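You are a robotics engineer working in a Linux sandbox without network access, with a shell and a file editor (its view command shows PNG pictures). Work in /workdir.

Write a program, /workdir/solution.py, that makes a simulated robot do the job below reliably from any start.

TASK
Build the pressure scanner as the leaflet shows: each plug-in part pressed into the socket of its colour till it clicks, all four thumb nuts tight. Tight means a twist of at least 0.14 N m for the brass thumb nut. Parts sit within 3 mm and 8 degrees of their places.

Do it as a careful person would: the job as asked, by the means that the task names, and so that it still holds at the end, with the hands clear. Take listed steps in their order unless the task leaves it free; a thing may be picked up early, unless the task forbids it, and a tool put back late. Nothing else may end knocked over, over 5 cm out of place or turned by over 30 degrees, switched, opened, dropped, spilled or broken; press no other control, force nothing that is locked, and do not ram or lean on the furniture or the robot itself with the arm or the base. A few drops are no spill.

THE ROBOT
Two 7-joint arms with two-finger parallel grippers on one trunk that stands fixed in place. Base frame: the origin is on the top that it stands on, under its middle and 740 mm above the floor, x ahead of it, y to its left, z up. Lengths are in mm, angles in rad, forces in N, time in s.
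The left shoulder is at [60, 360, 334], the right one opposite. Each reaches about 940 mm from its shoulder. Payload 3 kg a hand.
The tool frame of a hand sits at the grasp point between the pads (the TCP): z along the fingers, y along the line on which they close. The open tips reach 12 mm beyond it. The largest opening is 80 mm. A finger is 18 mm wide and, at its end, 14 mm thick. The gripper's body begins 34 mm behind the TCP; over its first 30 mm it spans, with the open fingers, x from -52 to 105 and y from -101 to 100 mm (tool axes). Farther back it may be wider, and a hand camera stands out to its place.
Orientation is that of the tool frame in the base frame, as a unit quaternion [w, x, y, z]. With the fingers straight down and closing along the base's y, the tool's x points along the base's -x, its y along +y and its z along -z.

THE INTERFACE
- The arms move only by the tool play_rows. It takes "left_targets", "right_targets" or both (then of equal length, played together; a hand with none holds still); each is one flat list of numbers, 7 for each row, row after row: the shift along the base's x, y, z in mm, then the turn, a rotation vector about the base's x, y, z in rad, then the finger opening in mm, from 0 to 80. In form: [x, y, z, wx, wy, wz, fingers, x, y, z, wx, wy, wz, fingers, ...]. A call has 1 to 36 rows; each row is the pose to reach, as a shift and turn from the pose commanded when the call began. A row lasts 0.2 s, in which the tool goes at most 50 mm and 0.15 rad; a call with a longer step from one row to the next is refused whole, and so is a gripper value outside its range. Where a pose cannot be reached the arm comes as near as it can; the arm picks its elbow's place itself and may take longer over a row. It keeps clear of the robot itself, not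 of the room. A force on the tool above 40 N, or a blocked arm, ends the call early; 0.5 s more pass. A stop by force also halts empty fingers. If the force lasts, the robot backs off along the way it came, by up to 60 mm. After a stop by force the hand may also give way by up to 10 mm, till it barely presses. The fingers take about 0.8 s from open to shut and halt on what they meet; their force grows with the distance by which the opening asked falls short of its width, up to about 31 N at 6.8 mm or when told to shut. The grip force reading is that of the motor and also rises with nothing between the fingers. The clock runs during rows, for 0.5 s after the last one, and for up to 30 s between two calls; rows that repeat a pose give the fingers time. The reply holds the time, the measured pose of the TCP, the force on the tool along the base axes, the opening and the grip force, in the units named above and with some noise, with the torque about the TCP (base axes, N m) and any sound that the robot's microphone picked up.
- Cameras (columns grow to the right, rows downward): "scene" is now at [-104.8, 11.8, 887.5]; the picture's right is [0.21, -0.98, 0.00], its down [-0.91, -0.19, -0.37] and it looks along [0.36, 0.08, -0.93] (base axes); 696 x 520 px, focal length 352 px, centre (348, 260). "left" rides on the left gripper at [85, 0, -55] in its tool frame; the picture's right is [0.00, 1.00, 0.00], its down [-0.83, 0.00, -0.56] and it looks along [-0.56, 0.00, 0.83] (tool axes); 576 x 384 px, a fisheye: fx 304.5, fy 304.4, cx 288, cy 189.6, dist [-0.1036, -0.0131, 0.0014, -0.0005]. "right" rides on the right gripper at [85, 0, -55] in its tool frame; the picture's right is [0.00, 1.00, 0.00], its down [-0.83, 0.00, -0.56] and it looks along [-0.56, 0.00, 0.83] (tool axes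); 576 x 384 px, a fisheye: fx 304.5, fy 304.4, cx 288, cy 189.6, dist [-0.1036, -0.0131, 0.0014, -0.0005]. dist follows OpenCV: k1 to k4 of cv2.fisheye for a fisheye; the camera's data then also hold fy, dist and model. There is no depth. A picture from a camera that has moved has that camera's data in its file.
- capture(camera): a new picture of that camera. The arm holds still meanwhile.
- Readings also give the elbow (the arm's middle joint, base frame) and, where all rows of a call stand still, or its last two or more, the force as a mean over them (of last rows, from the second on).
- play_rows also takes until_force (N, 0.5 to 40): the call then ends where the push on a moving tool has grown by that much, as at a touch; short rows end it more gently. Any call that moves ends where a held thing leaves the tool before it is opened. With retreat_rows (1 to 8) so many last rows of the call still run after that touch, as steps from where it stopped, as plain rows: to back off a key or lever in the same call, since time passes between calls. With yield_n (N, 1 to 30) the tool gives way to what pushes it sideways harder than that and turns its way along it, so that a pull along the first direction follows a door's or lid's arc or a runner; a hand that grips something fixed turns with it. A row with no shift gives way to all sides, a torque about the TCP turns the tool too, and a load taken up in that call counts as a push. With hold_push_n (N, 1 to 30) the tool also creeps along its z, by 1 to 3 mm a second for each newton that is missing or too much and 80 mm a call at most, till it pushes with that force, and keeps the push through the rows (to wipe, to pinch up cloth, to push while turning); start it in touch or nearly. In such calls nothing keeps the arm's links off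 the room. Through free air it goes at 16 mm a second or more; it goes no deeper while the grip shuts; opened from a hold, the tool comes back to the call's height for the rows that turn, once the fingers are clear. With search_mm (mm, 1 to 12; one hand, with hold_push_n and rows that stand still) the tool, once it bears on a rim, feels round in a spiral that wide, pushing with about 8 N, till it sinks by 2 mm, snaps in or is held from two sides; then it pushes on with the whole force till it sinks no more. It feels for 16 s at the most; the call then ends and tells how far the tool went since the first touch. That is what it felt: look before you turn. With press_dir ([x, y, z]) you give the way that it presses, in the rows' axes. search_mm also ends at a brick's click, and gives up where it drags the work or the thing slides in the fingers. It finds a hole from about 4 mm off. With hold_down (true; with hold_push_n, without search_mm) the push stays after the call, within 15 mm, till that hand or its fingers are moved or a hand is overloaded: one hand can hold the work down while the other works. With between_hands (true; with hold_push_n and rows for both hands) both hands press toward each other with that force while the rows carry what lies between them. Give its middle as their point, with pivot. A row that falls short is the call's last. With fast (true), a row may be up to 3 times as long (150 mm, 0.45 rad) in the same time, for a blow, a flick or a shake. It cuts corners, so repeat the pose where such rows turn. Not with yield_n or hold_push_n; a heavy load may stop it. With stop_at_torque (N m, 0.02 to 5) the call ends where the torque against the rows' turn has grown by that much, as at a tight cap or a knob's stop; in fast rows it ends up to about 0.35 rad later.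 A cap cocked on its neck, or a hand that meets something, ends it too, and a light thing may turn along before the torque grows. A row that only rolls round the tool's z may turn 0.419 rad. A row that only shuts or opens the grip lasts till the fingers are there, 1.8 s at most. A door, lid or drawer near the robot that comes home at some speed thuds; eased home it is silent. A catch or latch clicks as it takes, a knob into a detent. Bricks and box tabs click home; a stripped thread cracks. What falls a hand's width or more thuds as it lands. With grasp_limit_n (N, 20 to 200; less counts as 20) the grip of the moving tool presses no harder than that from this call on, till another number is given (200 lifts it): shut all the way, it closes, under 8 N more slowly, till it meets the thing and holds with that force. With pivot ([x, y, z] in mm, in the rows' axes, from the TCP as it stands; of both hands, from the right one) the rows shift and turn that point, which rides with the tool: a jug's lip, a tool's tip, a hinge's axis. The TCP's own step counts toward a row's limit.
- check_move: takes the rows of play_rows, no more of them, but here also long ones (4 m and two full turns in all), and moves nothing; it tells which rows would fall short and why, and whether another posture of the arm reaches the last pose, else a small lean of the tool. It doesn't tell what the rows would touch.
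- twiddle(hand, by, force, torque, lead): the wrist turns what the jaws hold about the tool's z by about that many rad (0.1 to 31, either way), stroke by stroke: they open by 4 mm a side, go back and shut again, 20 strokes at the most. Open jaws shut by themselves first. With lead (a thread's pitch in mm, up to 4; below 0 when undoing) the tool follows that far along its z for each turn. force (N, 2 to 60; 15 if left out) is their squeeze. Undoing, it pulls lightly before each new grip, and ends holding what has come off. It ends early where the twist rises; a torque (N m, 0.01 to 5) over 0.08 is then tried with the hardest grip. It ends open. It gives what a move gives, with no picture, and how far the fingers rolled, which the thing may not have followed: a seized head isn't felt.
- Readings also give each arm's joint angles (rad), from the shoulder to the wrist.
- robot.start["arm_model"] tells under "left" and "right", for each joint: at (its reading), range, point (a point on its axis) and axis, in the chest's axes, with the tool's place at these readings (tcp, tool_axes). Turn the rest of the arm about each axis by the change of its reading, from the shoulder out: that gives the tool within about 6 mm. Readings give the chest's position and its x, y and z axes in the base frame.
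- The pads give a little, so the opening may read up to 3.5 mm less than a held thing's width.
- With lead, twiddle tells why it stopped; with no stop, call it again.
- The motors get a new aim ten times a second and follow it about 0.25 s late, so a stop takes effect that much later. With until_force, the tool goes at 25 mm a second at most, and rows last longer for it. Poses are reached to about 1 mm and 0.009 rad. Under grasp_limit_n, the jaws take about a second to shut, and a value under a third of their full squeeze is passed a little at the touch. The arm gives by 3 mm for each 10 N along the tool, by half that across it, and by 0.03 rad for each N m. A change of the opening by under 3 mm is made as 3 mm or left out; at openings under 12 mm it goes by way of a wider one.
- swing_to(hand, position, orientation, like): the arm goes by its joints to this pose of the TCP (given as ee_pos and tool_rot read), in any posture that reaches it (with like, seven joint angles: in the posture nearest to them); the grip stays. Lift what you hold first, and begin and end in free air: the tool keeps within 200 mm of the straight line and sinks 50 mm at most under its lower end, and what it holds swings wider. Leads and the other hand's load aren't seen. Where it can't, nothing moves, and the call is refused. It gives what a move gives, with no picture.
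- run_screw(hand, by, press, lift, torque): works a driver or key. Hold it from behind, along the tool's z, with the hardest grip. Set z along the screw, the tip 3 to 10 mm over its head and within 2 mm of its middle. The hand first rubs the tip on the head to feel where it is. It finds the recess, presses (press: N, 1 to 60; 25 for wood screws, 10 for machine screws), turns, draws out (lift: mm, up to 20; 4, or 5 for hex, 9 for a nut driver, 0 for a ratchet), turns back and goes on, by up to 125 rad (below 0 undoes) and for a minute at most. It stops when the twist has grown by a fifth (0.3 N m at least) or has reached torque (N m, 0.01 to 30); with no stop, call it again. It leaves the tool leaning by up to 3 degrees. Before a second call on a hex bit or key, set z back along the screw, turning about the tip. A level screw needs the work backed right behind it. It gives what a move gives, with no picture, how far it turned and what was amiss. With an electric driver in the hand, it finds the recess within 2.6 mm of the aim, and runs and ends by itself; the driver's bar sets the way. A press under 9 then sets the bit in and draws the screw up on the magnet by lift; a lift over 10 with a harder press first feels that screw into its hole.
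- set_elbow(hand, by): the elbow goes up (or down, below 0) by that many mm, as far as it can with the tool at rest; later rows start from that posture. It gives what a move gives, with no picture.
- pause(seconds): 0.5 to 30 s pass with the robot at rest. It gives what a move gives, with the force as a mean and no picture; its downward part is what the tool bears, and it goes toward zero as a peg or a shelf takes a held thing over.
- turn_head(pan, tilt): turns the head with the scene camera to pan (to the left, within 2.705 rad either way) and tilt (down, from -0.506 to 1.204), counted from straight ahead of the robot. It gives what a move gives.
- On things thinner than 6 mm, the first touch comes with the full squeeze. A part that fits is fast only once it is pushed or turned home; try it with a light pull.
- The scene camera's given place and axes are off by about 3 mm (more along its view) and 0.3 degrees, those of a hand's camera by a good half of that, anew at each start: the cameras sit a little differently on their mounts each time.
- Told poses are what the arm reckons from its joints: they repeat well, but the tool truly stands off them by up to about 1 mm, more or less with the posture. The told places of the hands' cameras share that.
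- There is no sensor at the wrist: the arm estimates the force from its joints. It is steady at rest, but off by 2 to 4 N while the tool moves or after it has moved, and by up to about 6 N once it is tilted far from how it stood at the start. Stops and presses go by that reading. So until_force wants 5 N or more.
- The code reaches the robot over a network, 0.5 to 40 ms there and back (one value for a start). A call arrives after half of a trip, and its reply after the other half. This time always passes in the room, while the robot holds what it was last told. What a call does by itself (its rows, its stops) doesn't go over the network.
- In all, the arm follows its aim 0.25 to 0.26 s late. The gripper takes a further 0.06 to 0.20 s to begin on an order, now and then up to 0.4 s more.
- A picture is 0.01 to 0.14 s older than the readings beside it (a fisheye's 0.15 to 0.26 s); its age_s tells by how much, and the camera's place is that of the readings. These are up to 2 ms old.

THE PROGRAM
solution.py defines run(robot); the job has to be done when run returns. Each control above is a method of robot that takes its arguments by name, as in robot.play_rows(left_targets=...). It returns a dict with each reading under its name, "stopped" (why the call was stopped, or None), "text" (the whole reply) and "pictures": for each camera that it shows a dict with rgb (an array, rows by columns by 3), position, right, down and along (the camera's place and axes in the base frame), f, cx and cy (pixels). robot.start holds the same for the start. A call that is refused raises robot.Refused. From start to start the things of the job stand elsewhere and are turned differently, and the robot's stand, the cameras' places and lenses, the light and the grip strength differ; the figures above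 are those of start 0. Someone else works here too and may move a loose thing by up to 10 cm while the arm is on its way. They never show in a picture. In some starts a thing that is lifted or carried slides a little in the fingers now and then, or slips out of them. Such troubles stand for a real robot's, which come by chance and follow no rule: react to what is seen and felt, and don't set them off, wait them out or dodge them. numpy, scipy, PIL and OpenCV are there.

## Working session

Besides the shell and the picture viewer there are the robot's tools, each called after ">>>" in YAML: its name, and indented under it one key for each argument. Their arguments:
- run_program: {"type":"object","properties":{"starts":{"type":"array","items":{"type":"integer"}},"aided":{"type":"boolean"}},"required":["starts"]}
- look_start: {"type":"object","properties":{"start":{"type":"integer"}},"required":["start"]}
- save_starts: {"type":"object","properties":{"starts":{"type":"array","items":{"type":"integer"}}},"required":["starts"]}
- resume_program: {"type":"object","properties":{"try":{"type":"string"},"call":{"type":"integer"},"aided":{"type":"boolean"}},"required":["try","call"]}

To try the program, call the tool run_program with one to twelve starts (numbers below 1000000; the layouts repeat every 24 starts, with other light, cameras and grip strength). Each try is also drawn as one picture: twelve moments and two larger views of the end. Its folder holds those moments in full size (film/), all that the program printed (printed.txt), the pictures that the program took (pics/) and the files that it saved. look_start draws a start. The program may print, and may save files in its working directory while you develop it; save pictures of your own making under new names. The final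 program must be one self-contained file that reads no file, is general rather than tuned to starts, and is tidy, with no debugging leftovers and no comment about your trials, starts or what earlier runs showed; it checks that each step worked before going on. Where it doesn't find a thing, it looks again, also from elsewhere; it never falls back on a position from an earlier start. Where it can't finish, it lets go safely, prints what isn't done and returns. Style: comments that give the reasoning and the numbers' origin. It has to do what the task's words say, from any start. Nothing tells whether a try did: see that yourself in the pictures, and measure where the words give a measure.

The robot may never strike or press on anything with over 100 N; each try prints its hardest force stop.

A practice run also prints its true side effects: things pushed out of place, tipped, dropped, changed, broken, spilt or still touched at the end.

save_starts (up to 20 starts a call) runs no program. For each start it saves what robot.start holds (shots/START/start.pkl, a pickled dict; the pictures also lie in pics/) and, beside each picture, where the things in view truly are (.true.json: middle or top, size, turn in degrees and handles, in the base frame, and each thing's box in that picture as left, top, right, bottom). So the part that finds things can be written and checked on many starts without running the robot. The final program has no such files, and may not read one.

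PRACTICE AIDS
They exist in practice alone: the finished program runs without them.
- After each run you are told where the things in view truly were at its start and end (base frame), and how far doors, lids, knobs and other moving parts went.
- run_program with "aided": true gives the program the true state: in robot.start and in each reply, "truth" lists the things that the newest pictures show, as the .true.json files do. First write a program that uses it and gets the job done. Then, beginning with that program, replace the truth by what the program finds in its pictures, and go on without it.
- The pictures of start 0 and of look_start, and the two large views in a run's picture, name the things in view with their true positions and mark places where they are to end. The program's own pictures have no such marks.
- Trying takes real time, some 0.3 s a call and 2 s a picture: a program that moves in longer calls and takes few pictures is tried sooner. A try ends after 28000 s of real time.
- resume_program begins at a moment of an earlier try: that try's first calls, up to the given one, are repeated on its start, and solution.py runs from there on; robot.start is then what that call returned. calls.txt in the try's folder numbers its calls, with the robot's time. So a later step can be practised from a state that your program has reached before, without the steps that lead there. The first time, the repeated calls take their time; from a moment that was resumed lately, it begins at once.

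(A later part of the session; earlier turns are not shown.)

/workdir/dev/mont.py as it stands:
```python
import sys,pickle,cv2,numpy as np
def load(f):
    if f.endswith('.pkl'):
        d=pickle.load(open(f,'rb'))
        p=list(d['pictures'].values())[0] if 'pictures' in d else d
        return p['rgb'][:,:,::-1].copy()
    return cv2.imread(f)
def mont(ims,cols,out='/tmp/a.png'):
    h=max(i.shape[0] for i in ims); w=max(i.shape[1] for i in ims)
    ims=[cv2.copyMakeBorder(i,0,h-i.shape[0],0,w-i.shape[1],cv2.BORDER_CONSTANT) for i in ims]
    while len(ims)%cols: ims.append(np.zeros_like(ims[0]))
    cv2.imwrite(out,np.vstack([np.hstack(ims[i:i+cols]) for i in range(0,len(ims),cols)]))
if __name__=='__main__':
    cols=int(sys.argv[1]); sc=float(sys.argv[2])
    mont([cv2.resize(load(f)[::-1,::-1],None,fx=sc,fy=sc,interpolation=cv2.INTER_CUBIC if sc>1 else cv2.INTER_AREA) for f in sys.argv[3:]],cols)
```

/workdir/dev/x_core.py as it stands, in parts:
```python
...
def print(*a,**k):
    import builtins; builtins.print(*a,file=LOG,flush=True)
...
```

View /tmp/a.png

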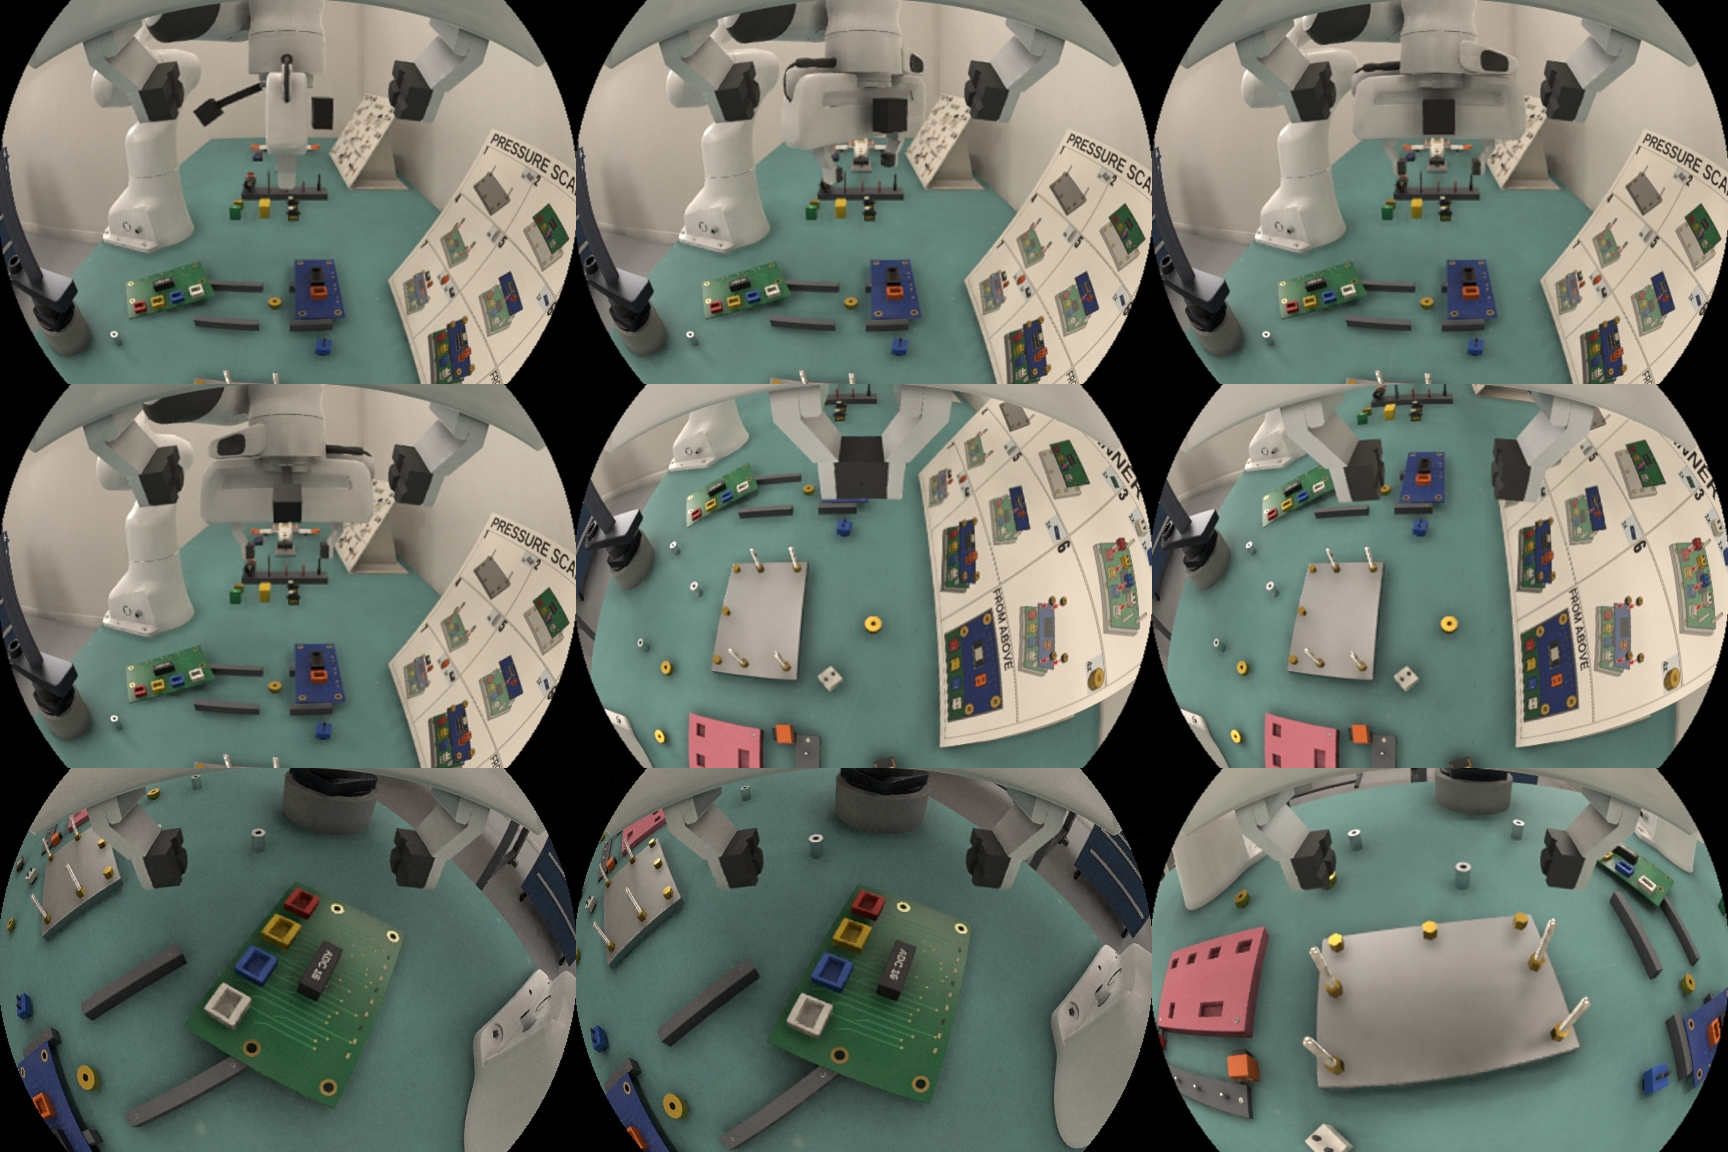

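View /workdir/runs/006_start2/film.png

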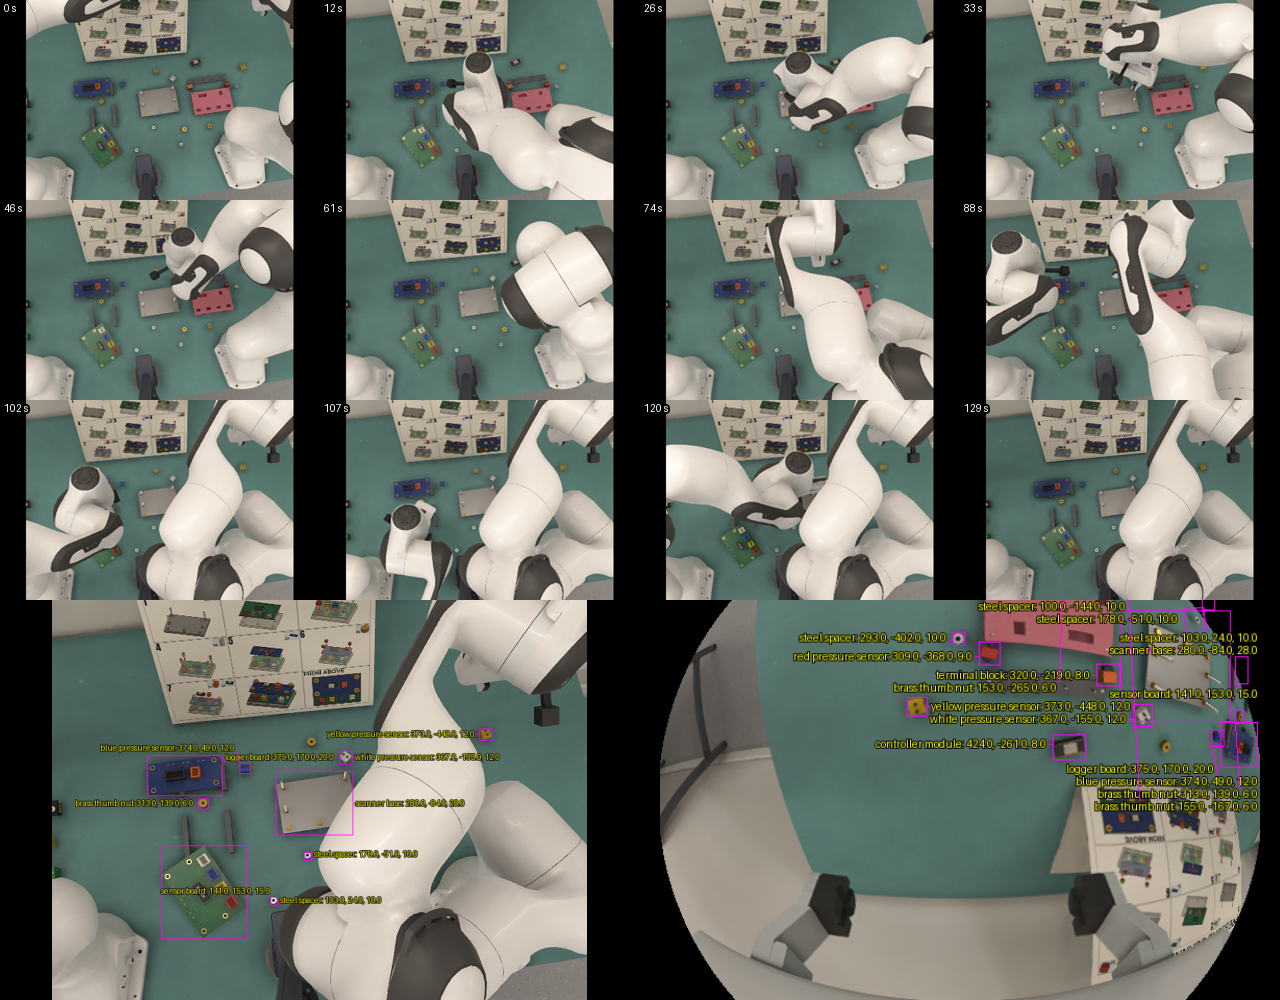

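```bash
cd /workdir; cat > dev/meas.py <<'E'
import sys,pickle,cv2,numpy as np
sys.path.insert(0,'/workdir/dev')
from mont import mont
from scipy.spatial.transform import Rotation as Rot
def pic(f):
    d=pickle.load(open(f,'rb')); return list(d['pictures'].values())[0]
def proj(p,P):
    R=np.array([p['right'],p['down'],p['along']]); c=(np.asarray(P,float)-p['position'])@R.T
    if 'dist' not in p: return np.stack([p['cx']+p['f']*c[...,0]/c[...,2]-.5,p['cy']+p['f']*c[...,1]/c[...,2]-.5],-1)
    r=np.hypot(c[...,0],c[...,1])+1e-9; th=np.arctan2(r,c[...,2]); k=p['dist']; t=th*th
    d=th*(1+t*(k[0]+t*(k[1]+t*(k[2]+t*k[3]))))/r
    return np.stack([p['cx']+p['f']*c[...,0]*d-.5,p['cy']+p['fy']*c[...,1]*d-.5],-1)
def ortho(p,o,u,v,ur,vr,sc,grid=10):
    a=np.arange(ur[0],ur[1],1/sc); b=np.arange(vr[1],vr[0],-1/sc)
    P=np.array(o,float)+a[None,:,None]*np.array(u)+b[:,None,None]*np.array(v)
    uv=proj(p,P).astype(np.float32)
    im=cv2.remap(p['rgb'][:,:,::-1].copy(),uv[...,0],uv[...,1],cv2.INTER_CUBIC)
    if grid:
        ov=im.copy()
        for g in range(-1000,1500,grid):
            x=int(round((g-ur[0])*sc)); y=int(round((vr[1]-g)*sc))
            cv2.line(ov,(x,0),(x,9999),(255,255,0),1); cv2.line(ov,(0,y),(9999,y),(255,255,0),1)
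        im=cv2.addWeighted(im,.75,ov,.25,0)
        for g in range(-1000,1500,grid*2):
            x=int(round((g-ur[0])*sc)); y=int(round((vr[1]-g)*sc))
            cv2.putText(im,str(g),(x-8,12),0,.4,(0,0,255),1); cv2.putText(im,str(g),(0,y+4),0,.4,(0,0,255),1)
    return im
E
python3 -c "
import sys; sys.path.insert(0,'dev')
from meas import *
a=ortho(pic('runs/006_start2/grip0.pkl'),[330,170,200],[1,0,0],[0,0,1],(-160,90),(-20,200),3)
b=ortho(pic('runs/006_start2/grip2.pkl'),[330,170,200],[1,0,0],[0,0,1],(-125,125),(-20,200),3)
s=pickle.load(open('shots/21/start.pkl','rb'))['pictures']['scene']
c=ortho(s,[0,0,0],[1,0,0],[0,0,1],(-250,250),(-20,420),1.5,20)
d=ortho(pic('runs/006_start2/shut.pkl'),[0,0,0],[1,0,0],[0,0,1],(-125,125),(-20,200),3,10)
mont([a,b,c,d],2)
"
```

```text
(no output)
```

View /tmp/a.png

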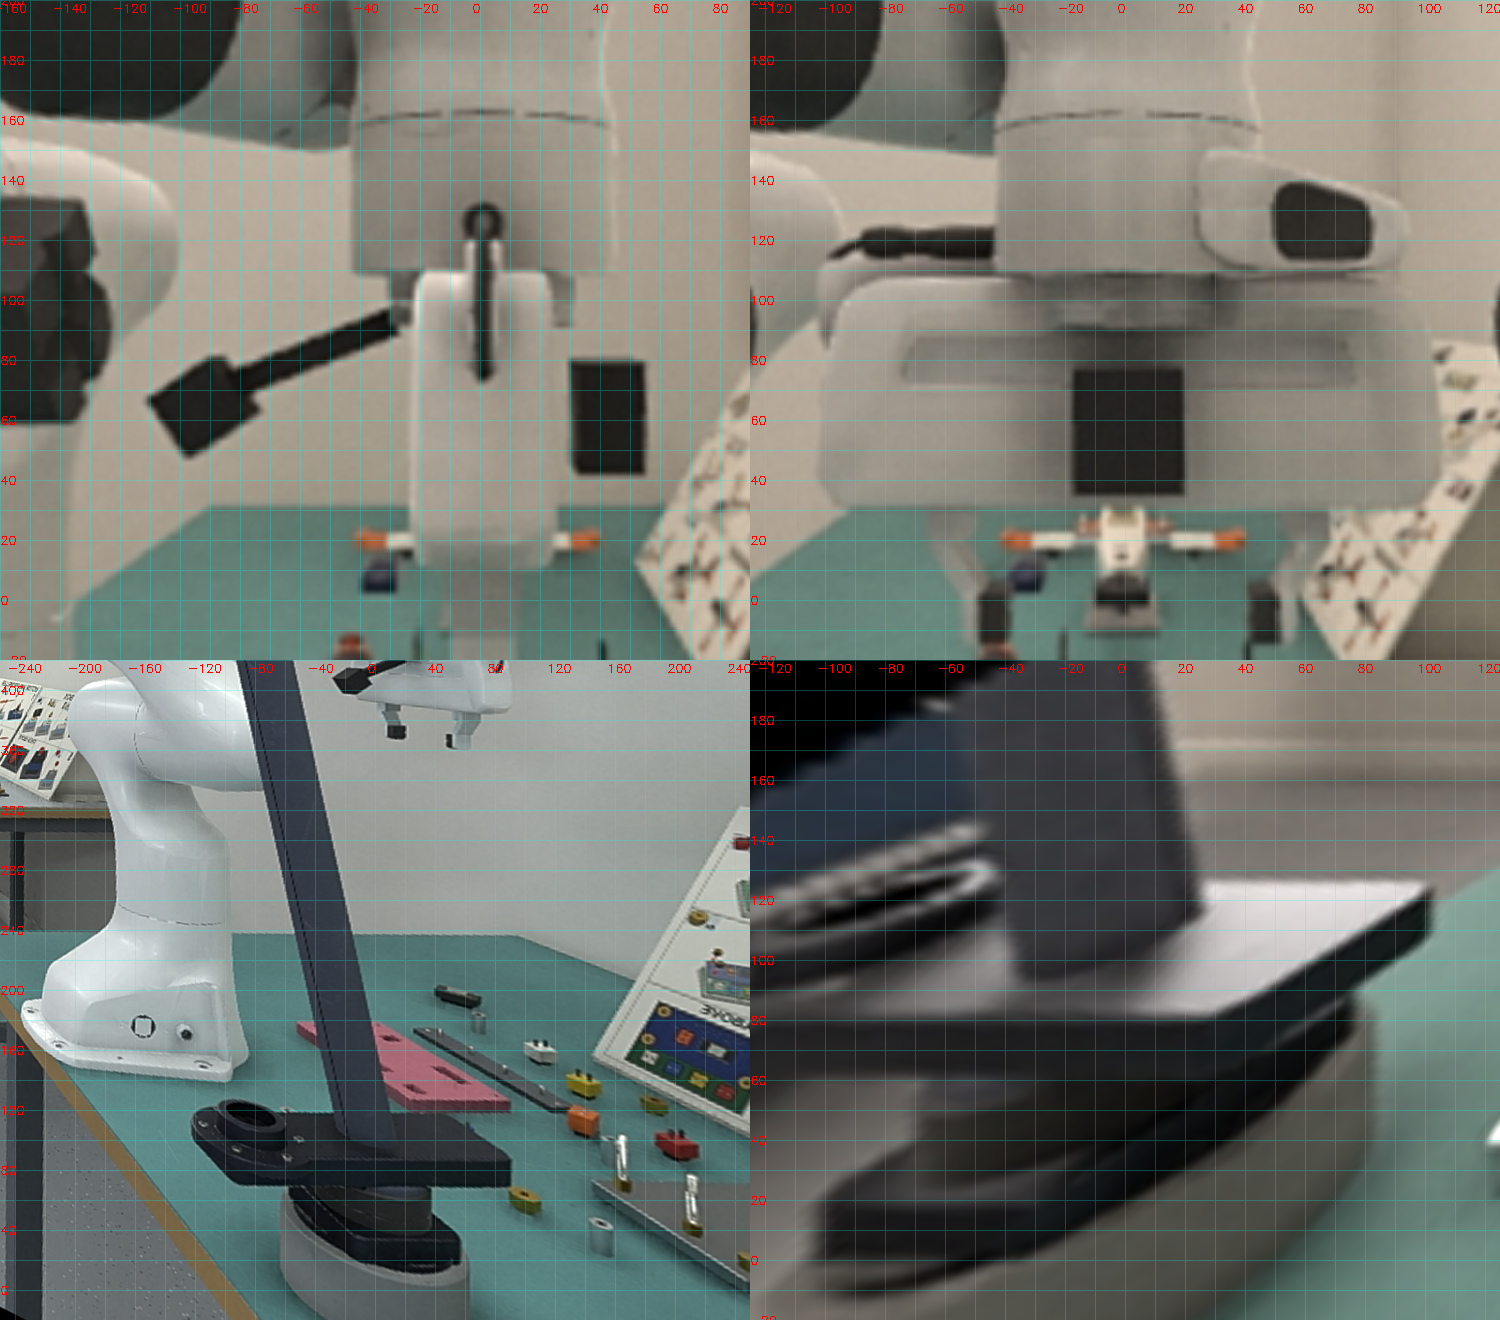

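```bash
cd /workdir; python3 -c "
import sys; sys.path.insert(0,'dev')
from meas import *
a=ortho(pic('runs/004_start2/base_top.pkl'),[280,-84,17],[0,-1,0],[1,0,0],(-85,85),(-60,60),4.5)
y=np.radians(-91);u=[np.cos(y),np.sin(y),0];v=[-np.sin(y),np.cos(y),0]
b=ortho(pic('runs/004_start2/log_top.pkl'),[375,170,15.6],u,v,(-85,85),(-60,60),4.5)
y=np.radians(27);R=Rot.from_euler('ZY',[27,-5.7],degrees=True).as_matrix()
c=ortho(pic('runs/004_start2/sen_top.pkl'),np.array([141,153,15])-6*R[:,2],R[:,0],R[:,1],(-85,85),(-60,60),4.5)
d=ortho(pic('runs/006_start2/baseR12.pkl'),[270,-84,0],[0,-1,0],[0,0,1],(-85,85),(-50,70),4.5)
mont([a,b,c,d],2)
"
```

```text
(no output)
```

View /tmp/a.png

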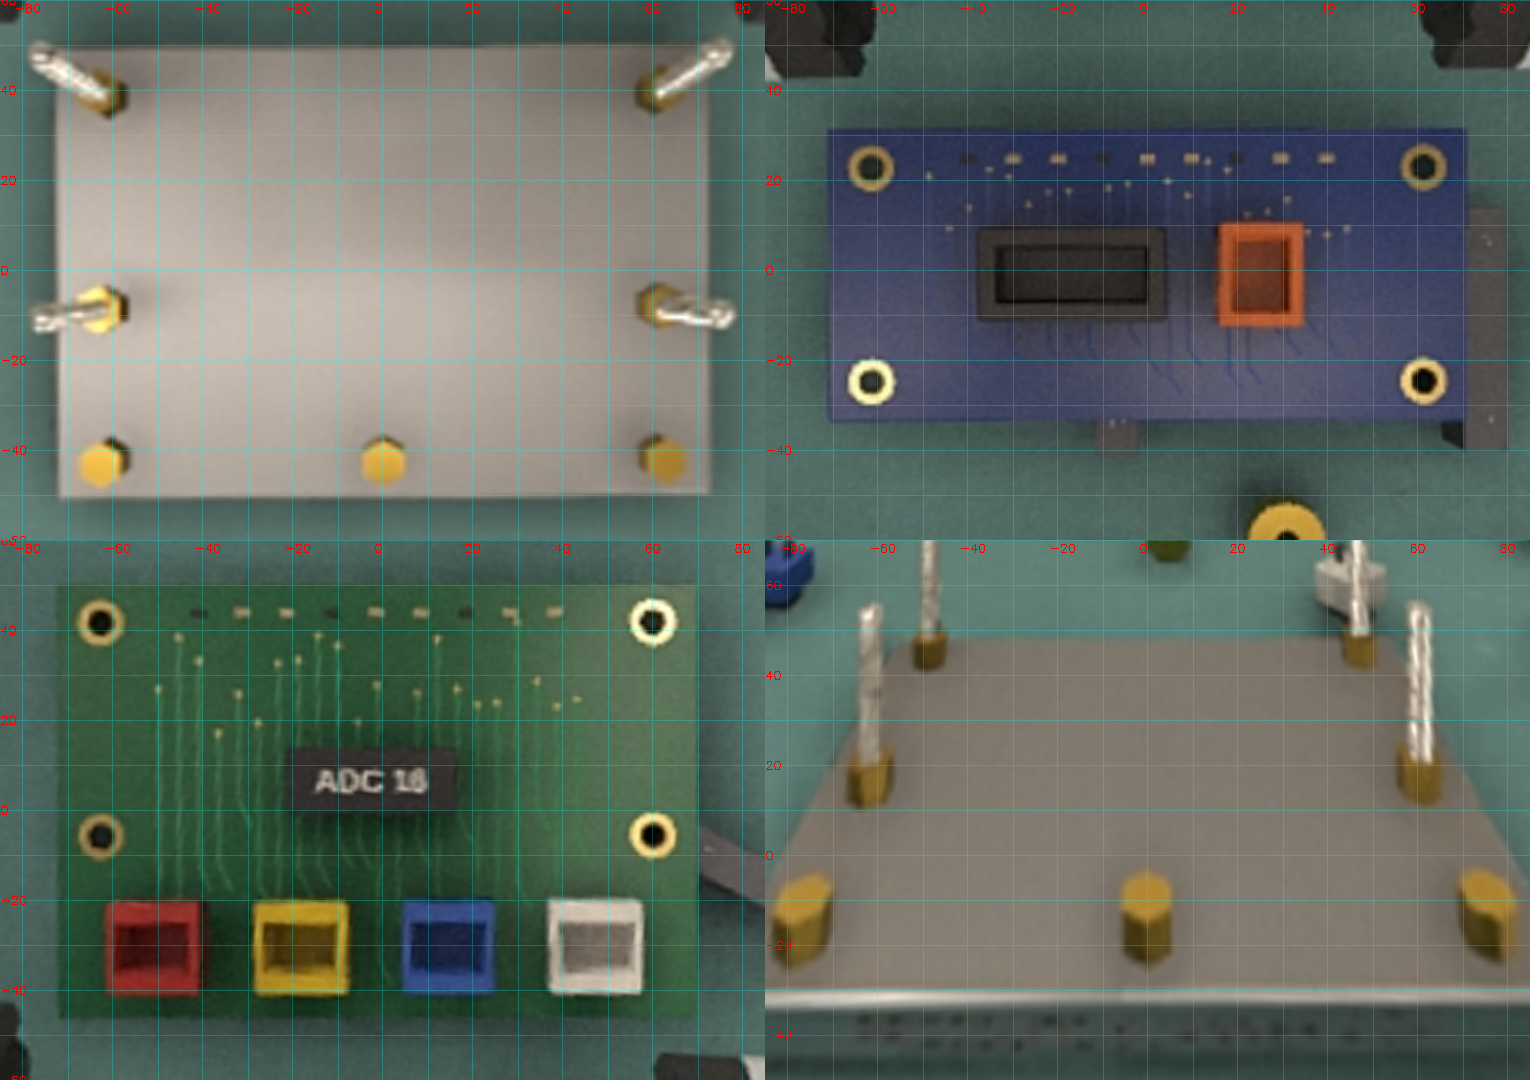

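```bash
mkdir -p /workdir/src && cd /workdir && cat > src/00_head.py <<'E'
"""Builds the pressure scanner in the order of its leaflet.

Lengths are in mm, angles in rad, forces in N. A pose is a 4 x 4 matrix in the base frame.
"""
import math
import time

import cv2
import numpy as np
from scipy.spatial.transform import Rotation

E
cat > src/10_geometry.py <<'E'

# ------------------------------------------------------------------------------------ geometry

X, Y, Z = np.eye(3)


def unit(v):
    return v / (np.linalg.norm(v, axis=-1, keepdims=True) + 1e-12)


def rotation(vector):
    return Rotation.from_rotvec(vector).as_matrix()


def turn_between(a, b):
    """The rotation vector, in the base's axes, that turns pose a to pose b."""
    return Rotation.from_matrix(b[:3, :3] @ a[:3, :3].T).as_rotvec()


def pose_of(position=(0, 0, 0), axes=np.eye(3)):
    """One pose, or a stack of them where the arguments are stacks."""
    position = np.asarray(position, float)
    pose = np.zeros(np.broadcast_shapes(position.shape[:-1], axes.shape[:-2]) + (4, 4))
    pose[..., :3, :3], pose[..., :3, 3], pose[..., 3, 3] = axes, position, 1
    return pose


def level_pose(position, yaw):
    return pose_of(position, rotation(np.multiply.outer(yaw, Z)))


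def yaw_of(pose):
    return math.atan2(pose[1, 0], pose[0, 0])


def shifted(pose, by):
    return pose_of(pose[..., :3, 3] + by, pose[..., :3, :3])


def inverse(pose):
    return np.linalg.inv(pose)


def turned(pose, vectors):
    return vectors @ np.swapaxes(pose[..., :3, :3], -1, -2)


def placed(pose, points):
    return turned(pose, points) + pose[..., None, :3, 3]


def distance(a, b):
    return float(np.linalg.norm(a[:3, 3] - b[:3, 3]))


def grid(*axes):
    """All combinations of the values along the axes, one to a row."""
    return np.stack(np.meshgrid(*axes, indexing="ij"), -1).reshape(-1, len(axes)).astype(float)


def spread(low, high, step):
    """Evenly spaced values from low to high, no more than step apart."""
    return np.linspace(low, high, math.ceil((high - low) / step - 1e-9) + 1)


def circle(count):
    return np.arange(count) * 2 * math.pi / count


def box_distance(points, low, high):
    """Signed distance of points from a box whose sides lie along the axes."""
    excess = np.maximum(np.asarray(low) - points, points - np.asarray(high))
    return np.linalg.norm(np.maximum(excess, 0), axis=-1) + np.minimum(excess.max(-1), 0)


def behind_boxes(points, eye, boxes):
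    """For each point and each (low, high) box: does the box cut the line of sight?"""
    sight = eye - points
    length = np.linalg.norm(sight, axis=1, keepdims=True)
    reach = (boxes[None] - points[:, None, None]) / (sight / length + 1e-12)[:, None, None]
    enter, leave = reach.min(2).max(2), reach.max(2).min(2)
    # A line that merely starts on the box or grazes it passes.
    return np.minimum(leave, length) - np.maximum(enter, 0) > 0.3

E
cat > src/20_shapes.py <<'E'

# --------------------------------------------------------------------------------------- shapes

class Shape:
    """A rigid thing made of blocks and upright cylinders, sampled for matching with pictures.

    An edge sample holds a point, its tangent, the normals of the two faces that meet there,
    a radius (for the outline of a cylinder, which shifts with the point of view), the index
    of its solid and a weight. A face sample holds a point, its normal and its solid.
    """

    def __init__(self, step):
        self.step = step
        self.edges = np.zeros((0, 15))
        self.faces = np.zeros((0, 7))
        self.colours = []
        self.solids = np.zeros((0, 2, 3))

    def _add_edge(self, points, tangent, first, second, radius=0, weight=1):
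        tail = np.array([radius, len(self.solids) - 1, weight], float)
        rows = np.hstack(np.broadcast_arrays(points, tangent, first, second, tail))
        self.edges = np.vstack([self.edges, rows])

    def _add_face(self, points, normal, colour):
        if colour:
            solid = np.full((len(points), 1), len(self.solids) - 1)
            rows = np.hstack([points, np.broadcast_to(normal, points.shape), solid])
            self.faces = np.vstack([self.faces, rows])
            self.colours += [colour] * len(points)

    def _inner(self, low, high, step):
        count = max(1, round((high - low) / step))
        return low + (np.arange(count) + 0.5) * (high - low) / count

    def block(self, middle, size, bottom, top, colour, weight=1, step=None):
        step = step or self.step
        ends = np.array([[middle[0] - size[0] / 2, middle[1] - size[1] / 2, bottom],
                         [middle[0] + size[0] / 2, middle[1] + size[1] / 2, top]])
        self.solids = np.concatenate([self.solids, ends[None]])
        thin = top - bottom < 2.5  # its lower edges blur into the upper ones
        axes = np.eye(3)
        for a, b, c in ((0, 1, 2), (1, 0, 2), (2, 0, 1)):
            for i, j in ((0, 0), (0, 1), (1, 0), (1, 1)):
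                if not thin or (a != 2 and j == 1):
                    along = self._inner(ends[0, a], ends[1, a], step)
                    points = grid(along, [ends[i, b]], [ends[j, c]]) @ axes[[a, b, c]]
                    self._add_edge(points, axes[a], (2 * i - 1) * axes[b], (2 * j - 1) * axes[c],
                                   weight=weight)
            for i in (0, 1):
                if not thin or a == 2:
                    across = [self._inner(ends[0, k], ends[1, k], 2 * step) for k in (b, c)]
                    points = grid([ends[i, a]], *across) @ axes[[a, b, c]]
                    self._add_face(points, (2 * i - 1) * axes[a], colour)
        return self

    def cylinder(self, middle, radius, bottom, top, colour, ends=None, bore=0, weight=1):
        """ends is the colour of its flat faces, where they are to be matched as well."""
        x, y = middle
        bounds = [[x - radius, y - radius, bottom], [x + radius, y + radius, top]]
        self.solids = np.concatenate([self.solids, [bounds]])
        for side in (-radius, radius):
            axis = grid([x], [y], self._inner(bottom, top, self.step))
            self._add_edge(axis, Z, Z, -Z, side, weight)
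        outward = self._spokes(radius, 2 * self.step)
        for height in self._inner(bottom, top, 2 * self.step):
            self._add_face([x, y, height] + radius * outward, outward, colour)
        if ends:
            for height, normal in ((bottom, -Z), (top, Z)):
                outward = self._spokes(radius, self.step)
                self._add_edge([x, y, height] + radius * outward, np.cross(Z, outward), normal,
                               outward, weight=weight)
                self._add_face([x, y, height] + (radius + bore) / 2 * outward, normal, ends)
                if bore:
                    self.ring(middle, bore, height, normal, weight)
        return self

    def _spokes(self, radius, step):
        angles = circle(max(10, round(2 * math.pi * radius / step)))
        return np.column_stack([np.cos(angles), np.sin(angles), 0 * angles])

    def ring(self, middle, radius, height, normal=Z, weight=1):
        """A circle drawn on a face of the solid that was added last."""
        outward = self._spokes(radius, self.step)
        self._add_edge([*middle, height] + radius * outward, np.cross(Z, outward), normal, normal,
                       weight=weight)
        return self

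    def frame(self, middle, size, height, weight=1):
        """A rectangle drawn on top of the solid that was added last."""
        for a, along, across in ((0, X, Y), (1, Y, X)):
            for side in (-0.5, 0.5):
                run = self._inner(-size[a] / 2, size[a] / 2, self.step)
                points = [*middle, height] + np.outer(run, along) + side * size[1 - a] * across
                self._add_edge(points, along, Z, Z, weight=weight)
        return self

    def add(self, other, pose):
        """Takes in another shape, which is shifted but not turned."""
        edges, faces, shift = other.edges.copy(), other.faces.copy(), pose[:3, 3]
        edges[:, :3] += shift
        faces[:, :3] += shift
        edges[:, 13] += len(self.solids)
        faces[:, 6] += len(self.solids)
        self.edges, self.faces = np.vstack([self.edges, edges]), np.vstack([self.faces, faces])
        self.colours = self.colours + other.colours
        self.solids = np.concatenate([self.solids, other.solids + shift])
        return self

    def _unhidden(self, points, solid, eye):
        hidden = behind_boxes(points, eye, self.solids)
        hidden[np.arange(len(points)), solid.astype(int)] = False
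        return ~hidden.any(1)

    def edges_seen(self, eye):
        """Points, tangents and weights of the edges in sight from eye (in the shape's frame)."""
        points, tangents = self.edges[:, :3], self.edges[:, 3:6]
        points = points + self.edges[:, 12:13] * unit(np.cross(tangents, eye - points))
        sight = unit(eye - points)
        facing = np.maximum((sight * self.edges[:, 6:9]).sum(1), (sight * self.edges[:, 9:12]).sum(1))
        seen = facing > 0.12  # a face seen more nearly edge-on is too narrow to resolve
        seen[seen] = self._unhidden(points[seen], self.edges[seen, 13], eye)
        return points[seen], tangents[seen], self.edges[seen, 14]

    def faces_seen(self, eye):
        """Points, colours and apparent sizes of the face samples in sight from eye."""
        points = self.faces[:, :3]
        facing = (unit(eye - points) * self.faces[:, 3:6]).sum(1)
        seen = facing > 0.25
        seen[seen] = self._unhidden(points[seen], self.faces[seen, 6], eye)
        return points[seen], np.array(self.colours)[seen], facing[seen]

E
cat > src/30_view.py <<'E'

# ------------------------------------------------------------------------------------- pictures

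# The hand camera in the tool frame (its axes: right, down, along), from the robot's description.
CAMERA = pose_of([85, 0, -55], np.array([[0, -0.8275, -0.5615], [1, 0, 0], [0, -0.5615, 0.8275]]))


def hand_boxes(gap):
    """What of the hand can block its camera's sight: body, finger roots and fingertips."""
    boxes = [[[-21, -104, -100], [21, 104, -33]]]
    for side in (-1, 1):
        for half_width, inner, outer, back, front in ((12, 0, 29, -40, -9), (10, -1.5, 17, -10, 12)):
            low, high = sorted((side * (gap / 2 + inner), side * (gap / 2 + outer)))
            boxes.append([[-half_width, low, back], [half_width, high, front]])
    return np.array(boxes, float)


def sample(image, pixels):
    """Bilinear values of an image at an array of (column, row) places."""
    flat = pixels.reshape(-1, 2).astype(np.float32)
    padded = np.zeros((-(-(len(flat) + 1) // 1024) * 1024, 2), np.float32)  # remap limits a side
    padded[:len(flat)] = flat
    values = cv2.remap(image, padded.reshape(-1, 1024, 2), None, cv2.INTER_LINEAR,
                       borderMode=cv2.BORDER_REPLICATE)
    return values.reshape(len(padded), -1)[:len(flat)].reshape(pixels.shape[:-1] + image.shape[2:])


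class View:
    """A picture with its camera. mount is the camera's true place relative to the told one."""

    def __init__(self, picture, mount=np.eye(4), gap=None):
        axes = np.column_stack([picture["right"], picture["down"], picture["along"]])
        self.told = pose_of(picture["position"], Rotation.from_matrix(axes).as_matrix())
        self.pose = self.told @ mount
        self.focal = np.array([picture["f"], picture.get("fy", picture["f"])])
        self.centre = np.array([picture["cx"], picture["cy"]]) - 0.5
        self.fisheye = picture["dist"] if picture.get("model") == "fisheye" else None
        self.rgb = cv2.GaussianBlur(np.asarray(picture["rgb"], np.float32), (0, 0), 0.6)
        self.screens = []  # (pose, boxes) of whatever stands in the way
        if gap is not None:
            self.tool = self.told @ inverse(CAMERA)
            self.screens.append((self.tool, hand_boxes(gap)))

    @property
    def eye(self):
        return self.pose[:3, 3]

    def eye_in(self, pose):
        return (self.eye - pose[:3, 3]) @ pose[:3, :3]

    def _radius(self, angle):
        if self.fisheye is None:
            return np.tan(np.minimum(angle, 1.4))
        angle = np.minimum(angle, 1.45)
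        return angle * np.polyval([*self.fisheye[::-1], 1], angle * angle)

    def project(self, points):
        local = (points - self.eye) @ self.pose[:3, :3]
        off_axis = np.hypot(local[..., 0], local[..., 1]) + 1e-9
        scale = self._radius(np.arctan2(off_axis, local[..., 2])) / off_axis
        return self.centre + self.focal * local[..., :2] * scale[..., None]

    def rays(self, pixels):
        offset = (np.asarray(pixels, float) - self.centre) / self.focal
        angles = np.linspace(0, 1.39, 400)
        angle = np.interp(np.linalg.norm(offset, axis=-1), self._radius(angles), angles)[..., None]
        return np.concatenate([unit(offset) * np.sin(angle), np.cos(angle)], -1) @ self.pose[:3, :3].T

    def at_height(self, pixels, height):
        rays = self.rays(pixels)
        return self.eye + rays * ((height - self.eye[2]) / np.minimum(rays[..., 2:], -1e-3))

    def within(self, pixels, margin=3):
        size = np.array(self.rgb.shape[1::-1])
        inside = ((pixels > margin) & (pixels < size - 1 - margin)).all(-1)
        if self.fisheye is not None:  # its image is a circle as wide as the picture
            inside &= np.linalg.norm(pixels - self.centre, axis=-1) < size[0] / 2 - 3 - margin
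        return inside

    def sees(self, points):
        seen = self.within(self.project(points))
        for pose, boxes in self.screens:
            seen[seen] = ~behind_boxes(placed(inverse(pose), points[seen]), self.eye_in(pose), boxes).any(1)
        return seen

    def outline(self, shape, pose):
        """The shape's edge points in sight, with their pixels, normals in the picture and weights."""
        points, tangents, weights = shape.edges_seen(self.eye_in(pose))
        seen = self.sees(placed(pose, points))
        points, tangents, weights = points[seen], tangents[seen], weights[seen]
        world = placed(pose, points)
        pixels = self.project(world)
        along = self.project(world + turned(pose, tangents)) - pixels
        # An edge that runs toward the camera covers fewer pixels and counts for less.
        length = np.linalg.norm(np.cross(turned(pose, tangents), unit(world - self.eye)), axis=1)
        return points, pixels, unit(along)[:, ::-1] * [1, -1], weights * length

    def find_edges(self, pixels, normals, span):
        """How far along each normal (within span pixels) the likeliest edge lies, and how sure."""
        steps = np.arange(-span - 1, span + 1.25, 0.5)
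        line = pixels[:, None] + steps[:, None] * normals[:, None]
        aside = normals[:, None, ::-1] * [1, -1]
        profile = sum(sample(self.rgb, line + k * aside) for k in (-1, 0, 1)) / 3
        # Contrast relative to brightness, so that the edges of black parts count too.
        slope = np.linalg.norm(profile[:, 2:] - profile[:, :-2], axis=2)
        slope /= np.sqrt(profile.mean((1, 2)) + 10)[:, None]
        before, here, after = slope[:, :-2], slope[:, 1:-1], slope[:, 2:]
        offset = steps[2:-2] + 0.25 * (before - after) / np.minimum(before - 2 * here + after, -1e-6)
        sure = np.where((here >= before) & (here > after), here ** 2 / (here ** 2 + EDGE_CONTRAST ** 2), 0)
        best = np.argmax(sure * here ** 0.25 * np.exp(-(steps[2:-2] / span) ** 2), axis=1)
        rows = np.arange(len(pixels))
        return np.clip(offset[rows, best], -span - 1, span + 1), sure[rows, best]


EDGE_CONTRAST = 0.9  # about three times what the cameras' grain gives in find_edges
EDGE_NOISE = 0.7  # pixels; more than the scatter, since neighbouring samples err alike


def settle(shape, views, arrange, spreads, spans):
    """Fits the shape's edges to those in the pictures by robust Gauss-Newton steps.

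    arrange(values) gives the shape's pose for each view; the values start at zero and are
    expected to stay within their spreads. Each span is one round of matching, that many pixels
    wide. Returns the values, their covariance and the share of the edges that were found.
    """
    values = np.zeros(len(spreads))
    prior = np.diag(1 / np.square(spreads))
    nudges = np.diag(np.asarray(spreads) * 1e-3)
    normal_matrix, share = prior, 0.0
    for span in spans:
        outlines = [view.outline(shape, pose) for view, pose in zip(views, arrange(values))]
        weights = np.concatenate([outline[3] for outline in outlines])
        if weights.sum() < 8:
            return values, np.linalg.inv(prior), 0.0
        found = [view.find_edges(*outline[1:3], span) for view, outline in zip(views, outlines)]
        offsets, sure = map(np.concatenate, zip(*found))
        jacobian = np.column_stack([
            np.concatenate([((view.project(placed(pose, points)) - pixels) * normals).sum(1)
                            for view, pose, (points, pixels, normals, _)
                            in zip(views, arrange(values + nudge), outlines)]) / nudge.sum()
            for nudge in nudges])
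        step = np.zeros_like(values)
        for _ in range(4):
            trust = weights * sure / (1 + ((offsets - jacobian @ step) / (0.4 * span)) ** 2) ** 2
            weighted = jacobian.T * trust / EDGE_NOISE ** 2
            normal_matrix = weighted @ jacobian + prior
            step = np.linalg.solve(normal_matrix, weighted @ offsets - prior @ values)
        values = values + step
        share = float(np.average(sure * np.exp(-(offsets - jacobian @ step) ** 2), weights=weights))
    arrange(values)
    return values, np.linalg.inv(normal_matrix), share


def nudged(pose, values, axes=np.eye(3)):
    """The pose shifted by values[:3] and turned about its origin by values[3:6], in these axes."""
    return pose_of(pose[:3, 3] + axes @ values[:3], rotation(axes @ values[3:6]) @ pose[:3, :3])


def refine(shape, pose, views, spreads, spans=(5, 3, 2, 1.5, 1.5)):
    """The pose near the given one that fits the pictures best, and the share of edges found."""
    values, _, share = settle(shape, views, lambda v: [nudged(pose, v)] * len(views), spreads, spans)
    return nudged(pose, values), share

E
cat > dev/lib.py <<'E'
import sys,glob,pickle,json,os
sys.path.insert(0,'/workdir/dev')
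from mont import mont
for _f in sorted(glob.glob('/workdir/src/*.py')): exec(compile(open(_f).read(),_f,'exec'))
np.set_printoptions(precision=2,suppress=True,linewidth=170)
def pic(f):
    d=pickle.load(open(f,'rb')); return list(d['pictures'].values())[0]
def overlay(v,items,sc=3,crop=None,pad=12,size=None):
    pts=[v.outline(s,p)[1] for s,p in items]
    allp=np.vstack(pts) if pts else np.zeros((0,2))
    H,W=v.rgb.shape[:2]
    if crop is None or not len(allp): x0,y0,x1,y1=0,0,W,H
    else:
        c=(allp.min(0)+allp.max(0))/2; h=(allp.max(0)-allp.min(0))/2+pad
        if size: h[:]=h.max()
        x0,y0=np.maximum(c-h,0).astype(int); x1,y1=np.minimum(c+h,[W,H]).astype(int)
    if size: sc=size/max(x1-x0,y1-y0)
    im=cv2.resize(np.clip(v.rgb[y0:y1,x0:x1,::-1],0,255).astype(np.uint8),None,fx=sc,fy=sc,interpolation=cv2.INTER_CUBIC)
    for k,P in enumerate(pts):
        for x,y in P: cv2.circle(im,(int(((x-x0+.5)*sc-.5)*16),int(((y-y0+.5)*sc-.5)*16)),14,[(255,0,255),(255,255,0),(0,255,255)][k%3],-1,cv2.LINE_AA,4)
    return im
E
cat > /tmp/ba.py <<'E'
exec(open('/workdir/dev/lib.py').read())
from scipy.optimize import least_squares
def base(p):
    s=Shape(2.0)
    s.block((0,0),(p['L'],p['W']),p['top']-1,p['top'],None,step=6,weight=.5)
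    for x in(-1,1):
        for y in (p['y1'],p['y1']-48):
            s.cylinder((x*62,y),p['r'],22,52,None)
            s.cylinder((x*62,y),p['rs'],13,p['st'],None,ends='a')
    for x in(-62,0,62): s.cylinder((x,p['y3']),p['rs'],13,p['st'],None,ends='a')
    return s
def ba(make,P,views,pose,cal,mount=np.eye(4),tilt=1e-5):
    keys=list(P); x=np.r_[np.zeros(12),[P[k] for k in keys]]
    for span in (8,5,3,2,2,1.5,1.5):
        def setup(x):
            for v in views: v.pose=v.told@nudged(mount,x[6:12])
            return make(dict(zip(keys,x[12:]))),nudged(pose,x[:6])
        s,T=setup(x); M=[]
        for v in views:
            e=s.edges; eye=v.eye_in(T); allp=e[:,:3]+e[:,12:13]*unit(np.cross(e[:,3:6],eye-e[:,:3]))
            pts,px,n,w=v.outline(s,T); idx=np.array([np.argmin(np.abs(allp-q).sum(1)) for q in pts])
            o,su=v.find_edges(px,n,span); M.append((idx,px+o[:,None]*n,n,np.sqrt(w*su)))
        ne=len(s.edges); E0=s.edges.copy(); dE=[]
        for i in range(len(keys)):
            for h in (1e-3,-1e-3):
                y=x.copy(); y[12+i]+=h; e=setup(y)[0].edges
                if len(e)==ne: break
            dE.append((e-E0)/h)
        x0=x.copy()
        def res(x):
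            for v in views: v.pose=v.told@nudged(mount,x[6:12])
            T=nudged(pose,x[:6]); E=E0+sum(d*(a-b) for d,a,b in zip(dE,x[12:],x0[12:])); r=[]
            for v,(idx,tg,n,w) in zip(views,M):
                e=E[idx]; p=e[:,:3]+e[:,12:13]*unit(np.cross(e[:,3:6],v.eye_in(T)-e[:,:3]))
                r.append(((v.project(placed(T,p))-tg)*n).sum(1)*w)
            return np.concatenate(r+[x[3:5]/tilt*.01,x[6:9]/(4 if cal else 1e-4),x[9:12]/(.006 if cal else 1e-6),(x[12:]-[P[k] for k in keys])*(10 if span>3 else .3)])
        x=least_squares(res,x,loss='soft_l1' if span>2 else 'cauchy',f_scale=span*.25,x_scale='jac',max_nfev=15).x
    s,T=setup(x)
    print('pose',T[:3,3],np.degrees(yaw_of(T)).round(2),T[:3,2],'mount',x[6:9],np.degrees(x[9:12]),'med',np.median(np.abs(res(x))).round(3))
    print({k:round(float(a),2) for k,a in zip(keys,x[12:])})
    return s,T,nudged(mount,x[6:12])
if __name__=='__main__':
    P=dict(L=150,W=104,top=12,y1=40,r=2.5,rs=4.7,st=20,y3=-42)
    V=[View(pic(f'runs/006_start2/baseR{k}.pkl'),gap=80) for k in range(13)]
    s,T,mR=ba(base,P,V,level_pose([280,-84,0],-math.pi/2),True)
    for v in V:
        t,sh=refine(s,T,[v],[3,3,3,1e-5,1e-5,.05]); print(t[:3,3]-T[:3,3],np.degrees(yaw_of(t)-yaw_of(T)).round(2),round(sh,2))
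    V2=[View(pic(f'runs/006_start2/baseL{k}.pkl'),gap=80) for k in range(6)]
    s2,T2,mL=ba(base,P,V2,level_pose([280,-84,0],-math.pi/2),True)
    pickle.dump((mL,mR),open('/tmp/mounts.pkl','wb'))
    mont([overlay(V[k],[(s,T)],2.6,True) for k in (0,1,5,12)],2)
E
python3 /tmp/ba.py
```

```text
pose [280.49 -83.97   0.84] -89.59 [-0.  0.  1.] mount [-0.84  0.7  -1.31] [-0.08  0.1   0.09] med 0.219
{'L': 148.91, 'W': 102.87, 'top': 11.99, 'y1': 40.14, 'r': 2.44, 'rs': 4.59, 'st': 20.65, 'y3': -41.87}
[ 0.29  0.01 -0.1 ] -0.08 0.66
[0.   0.06 0.22] 0.05 0.68
[-0.19  0.25 -0.09] 0.11 0.74
[ 0.09 -0.13  0.14] -0.05 0.73
[-0.27 -0.25  0.17] -0.15 0.68
[ 0.03  0.2  -0.35] -0.09 0.72
[-0.32 -0.21  0.18] -0.24 0.72
[ 0.14 -0.05  0.1 ] -0.02 0.75
[-0.1  -0.11 -0.13] 0.09 0.74
[0.37 0.24 0.13] 0.09 0.72
[0.02 0.1  0.03] 0.09 0.72
[-0.09  0.26 -0.27] 0.05 0.73
[-0.47 -0.11  0.06] -0.15 0.64
pose [278.42 -82.52  -3.36] -89.79 [ 0. -0.  1.] mount [ 1.47 -2.45  0.62] [-0.12 -0.22 -0.08] med 0.268
{'L': 148.64, 'W': 103.01, 'top': 11.93, 'y1': 40.0, 'r': 2.29, 'rs': 4.6, 'st': 20.57, 'y3': -41.91}
```

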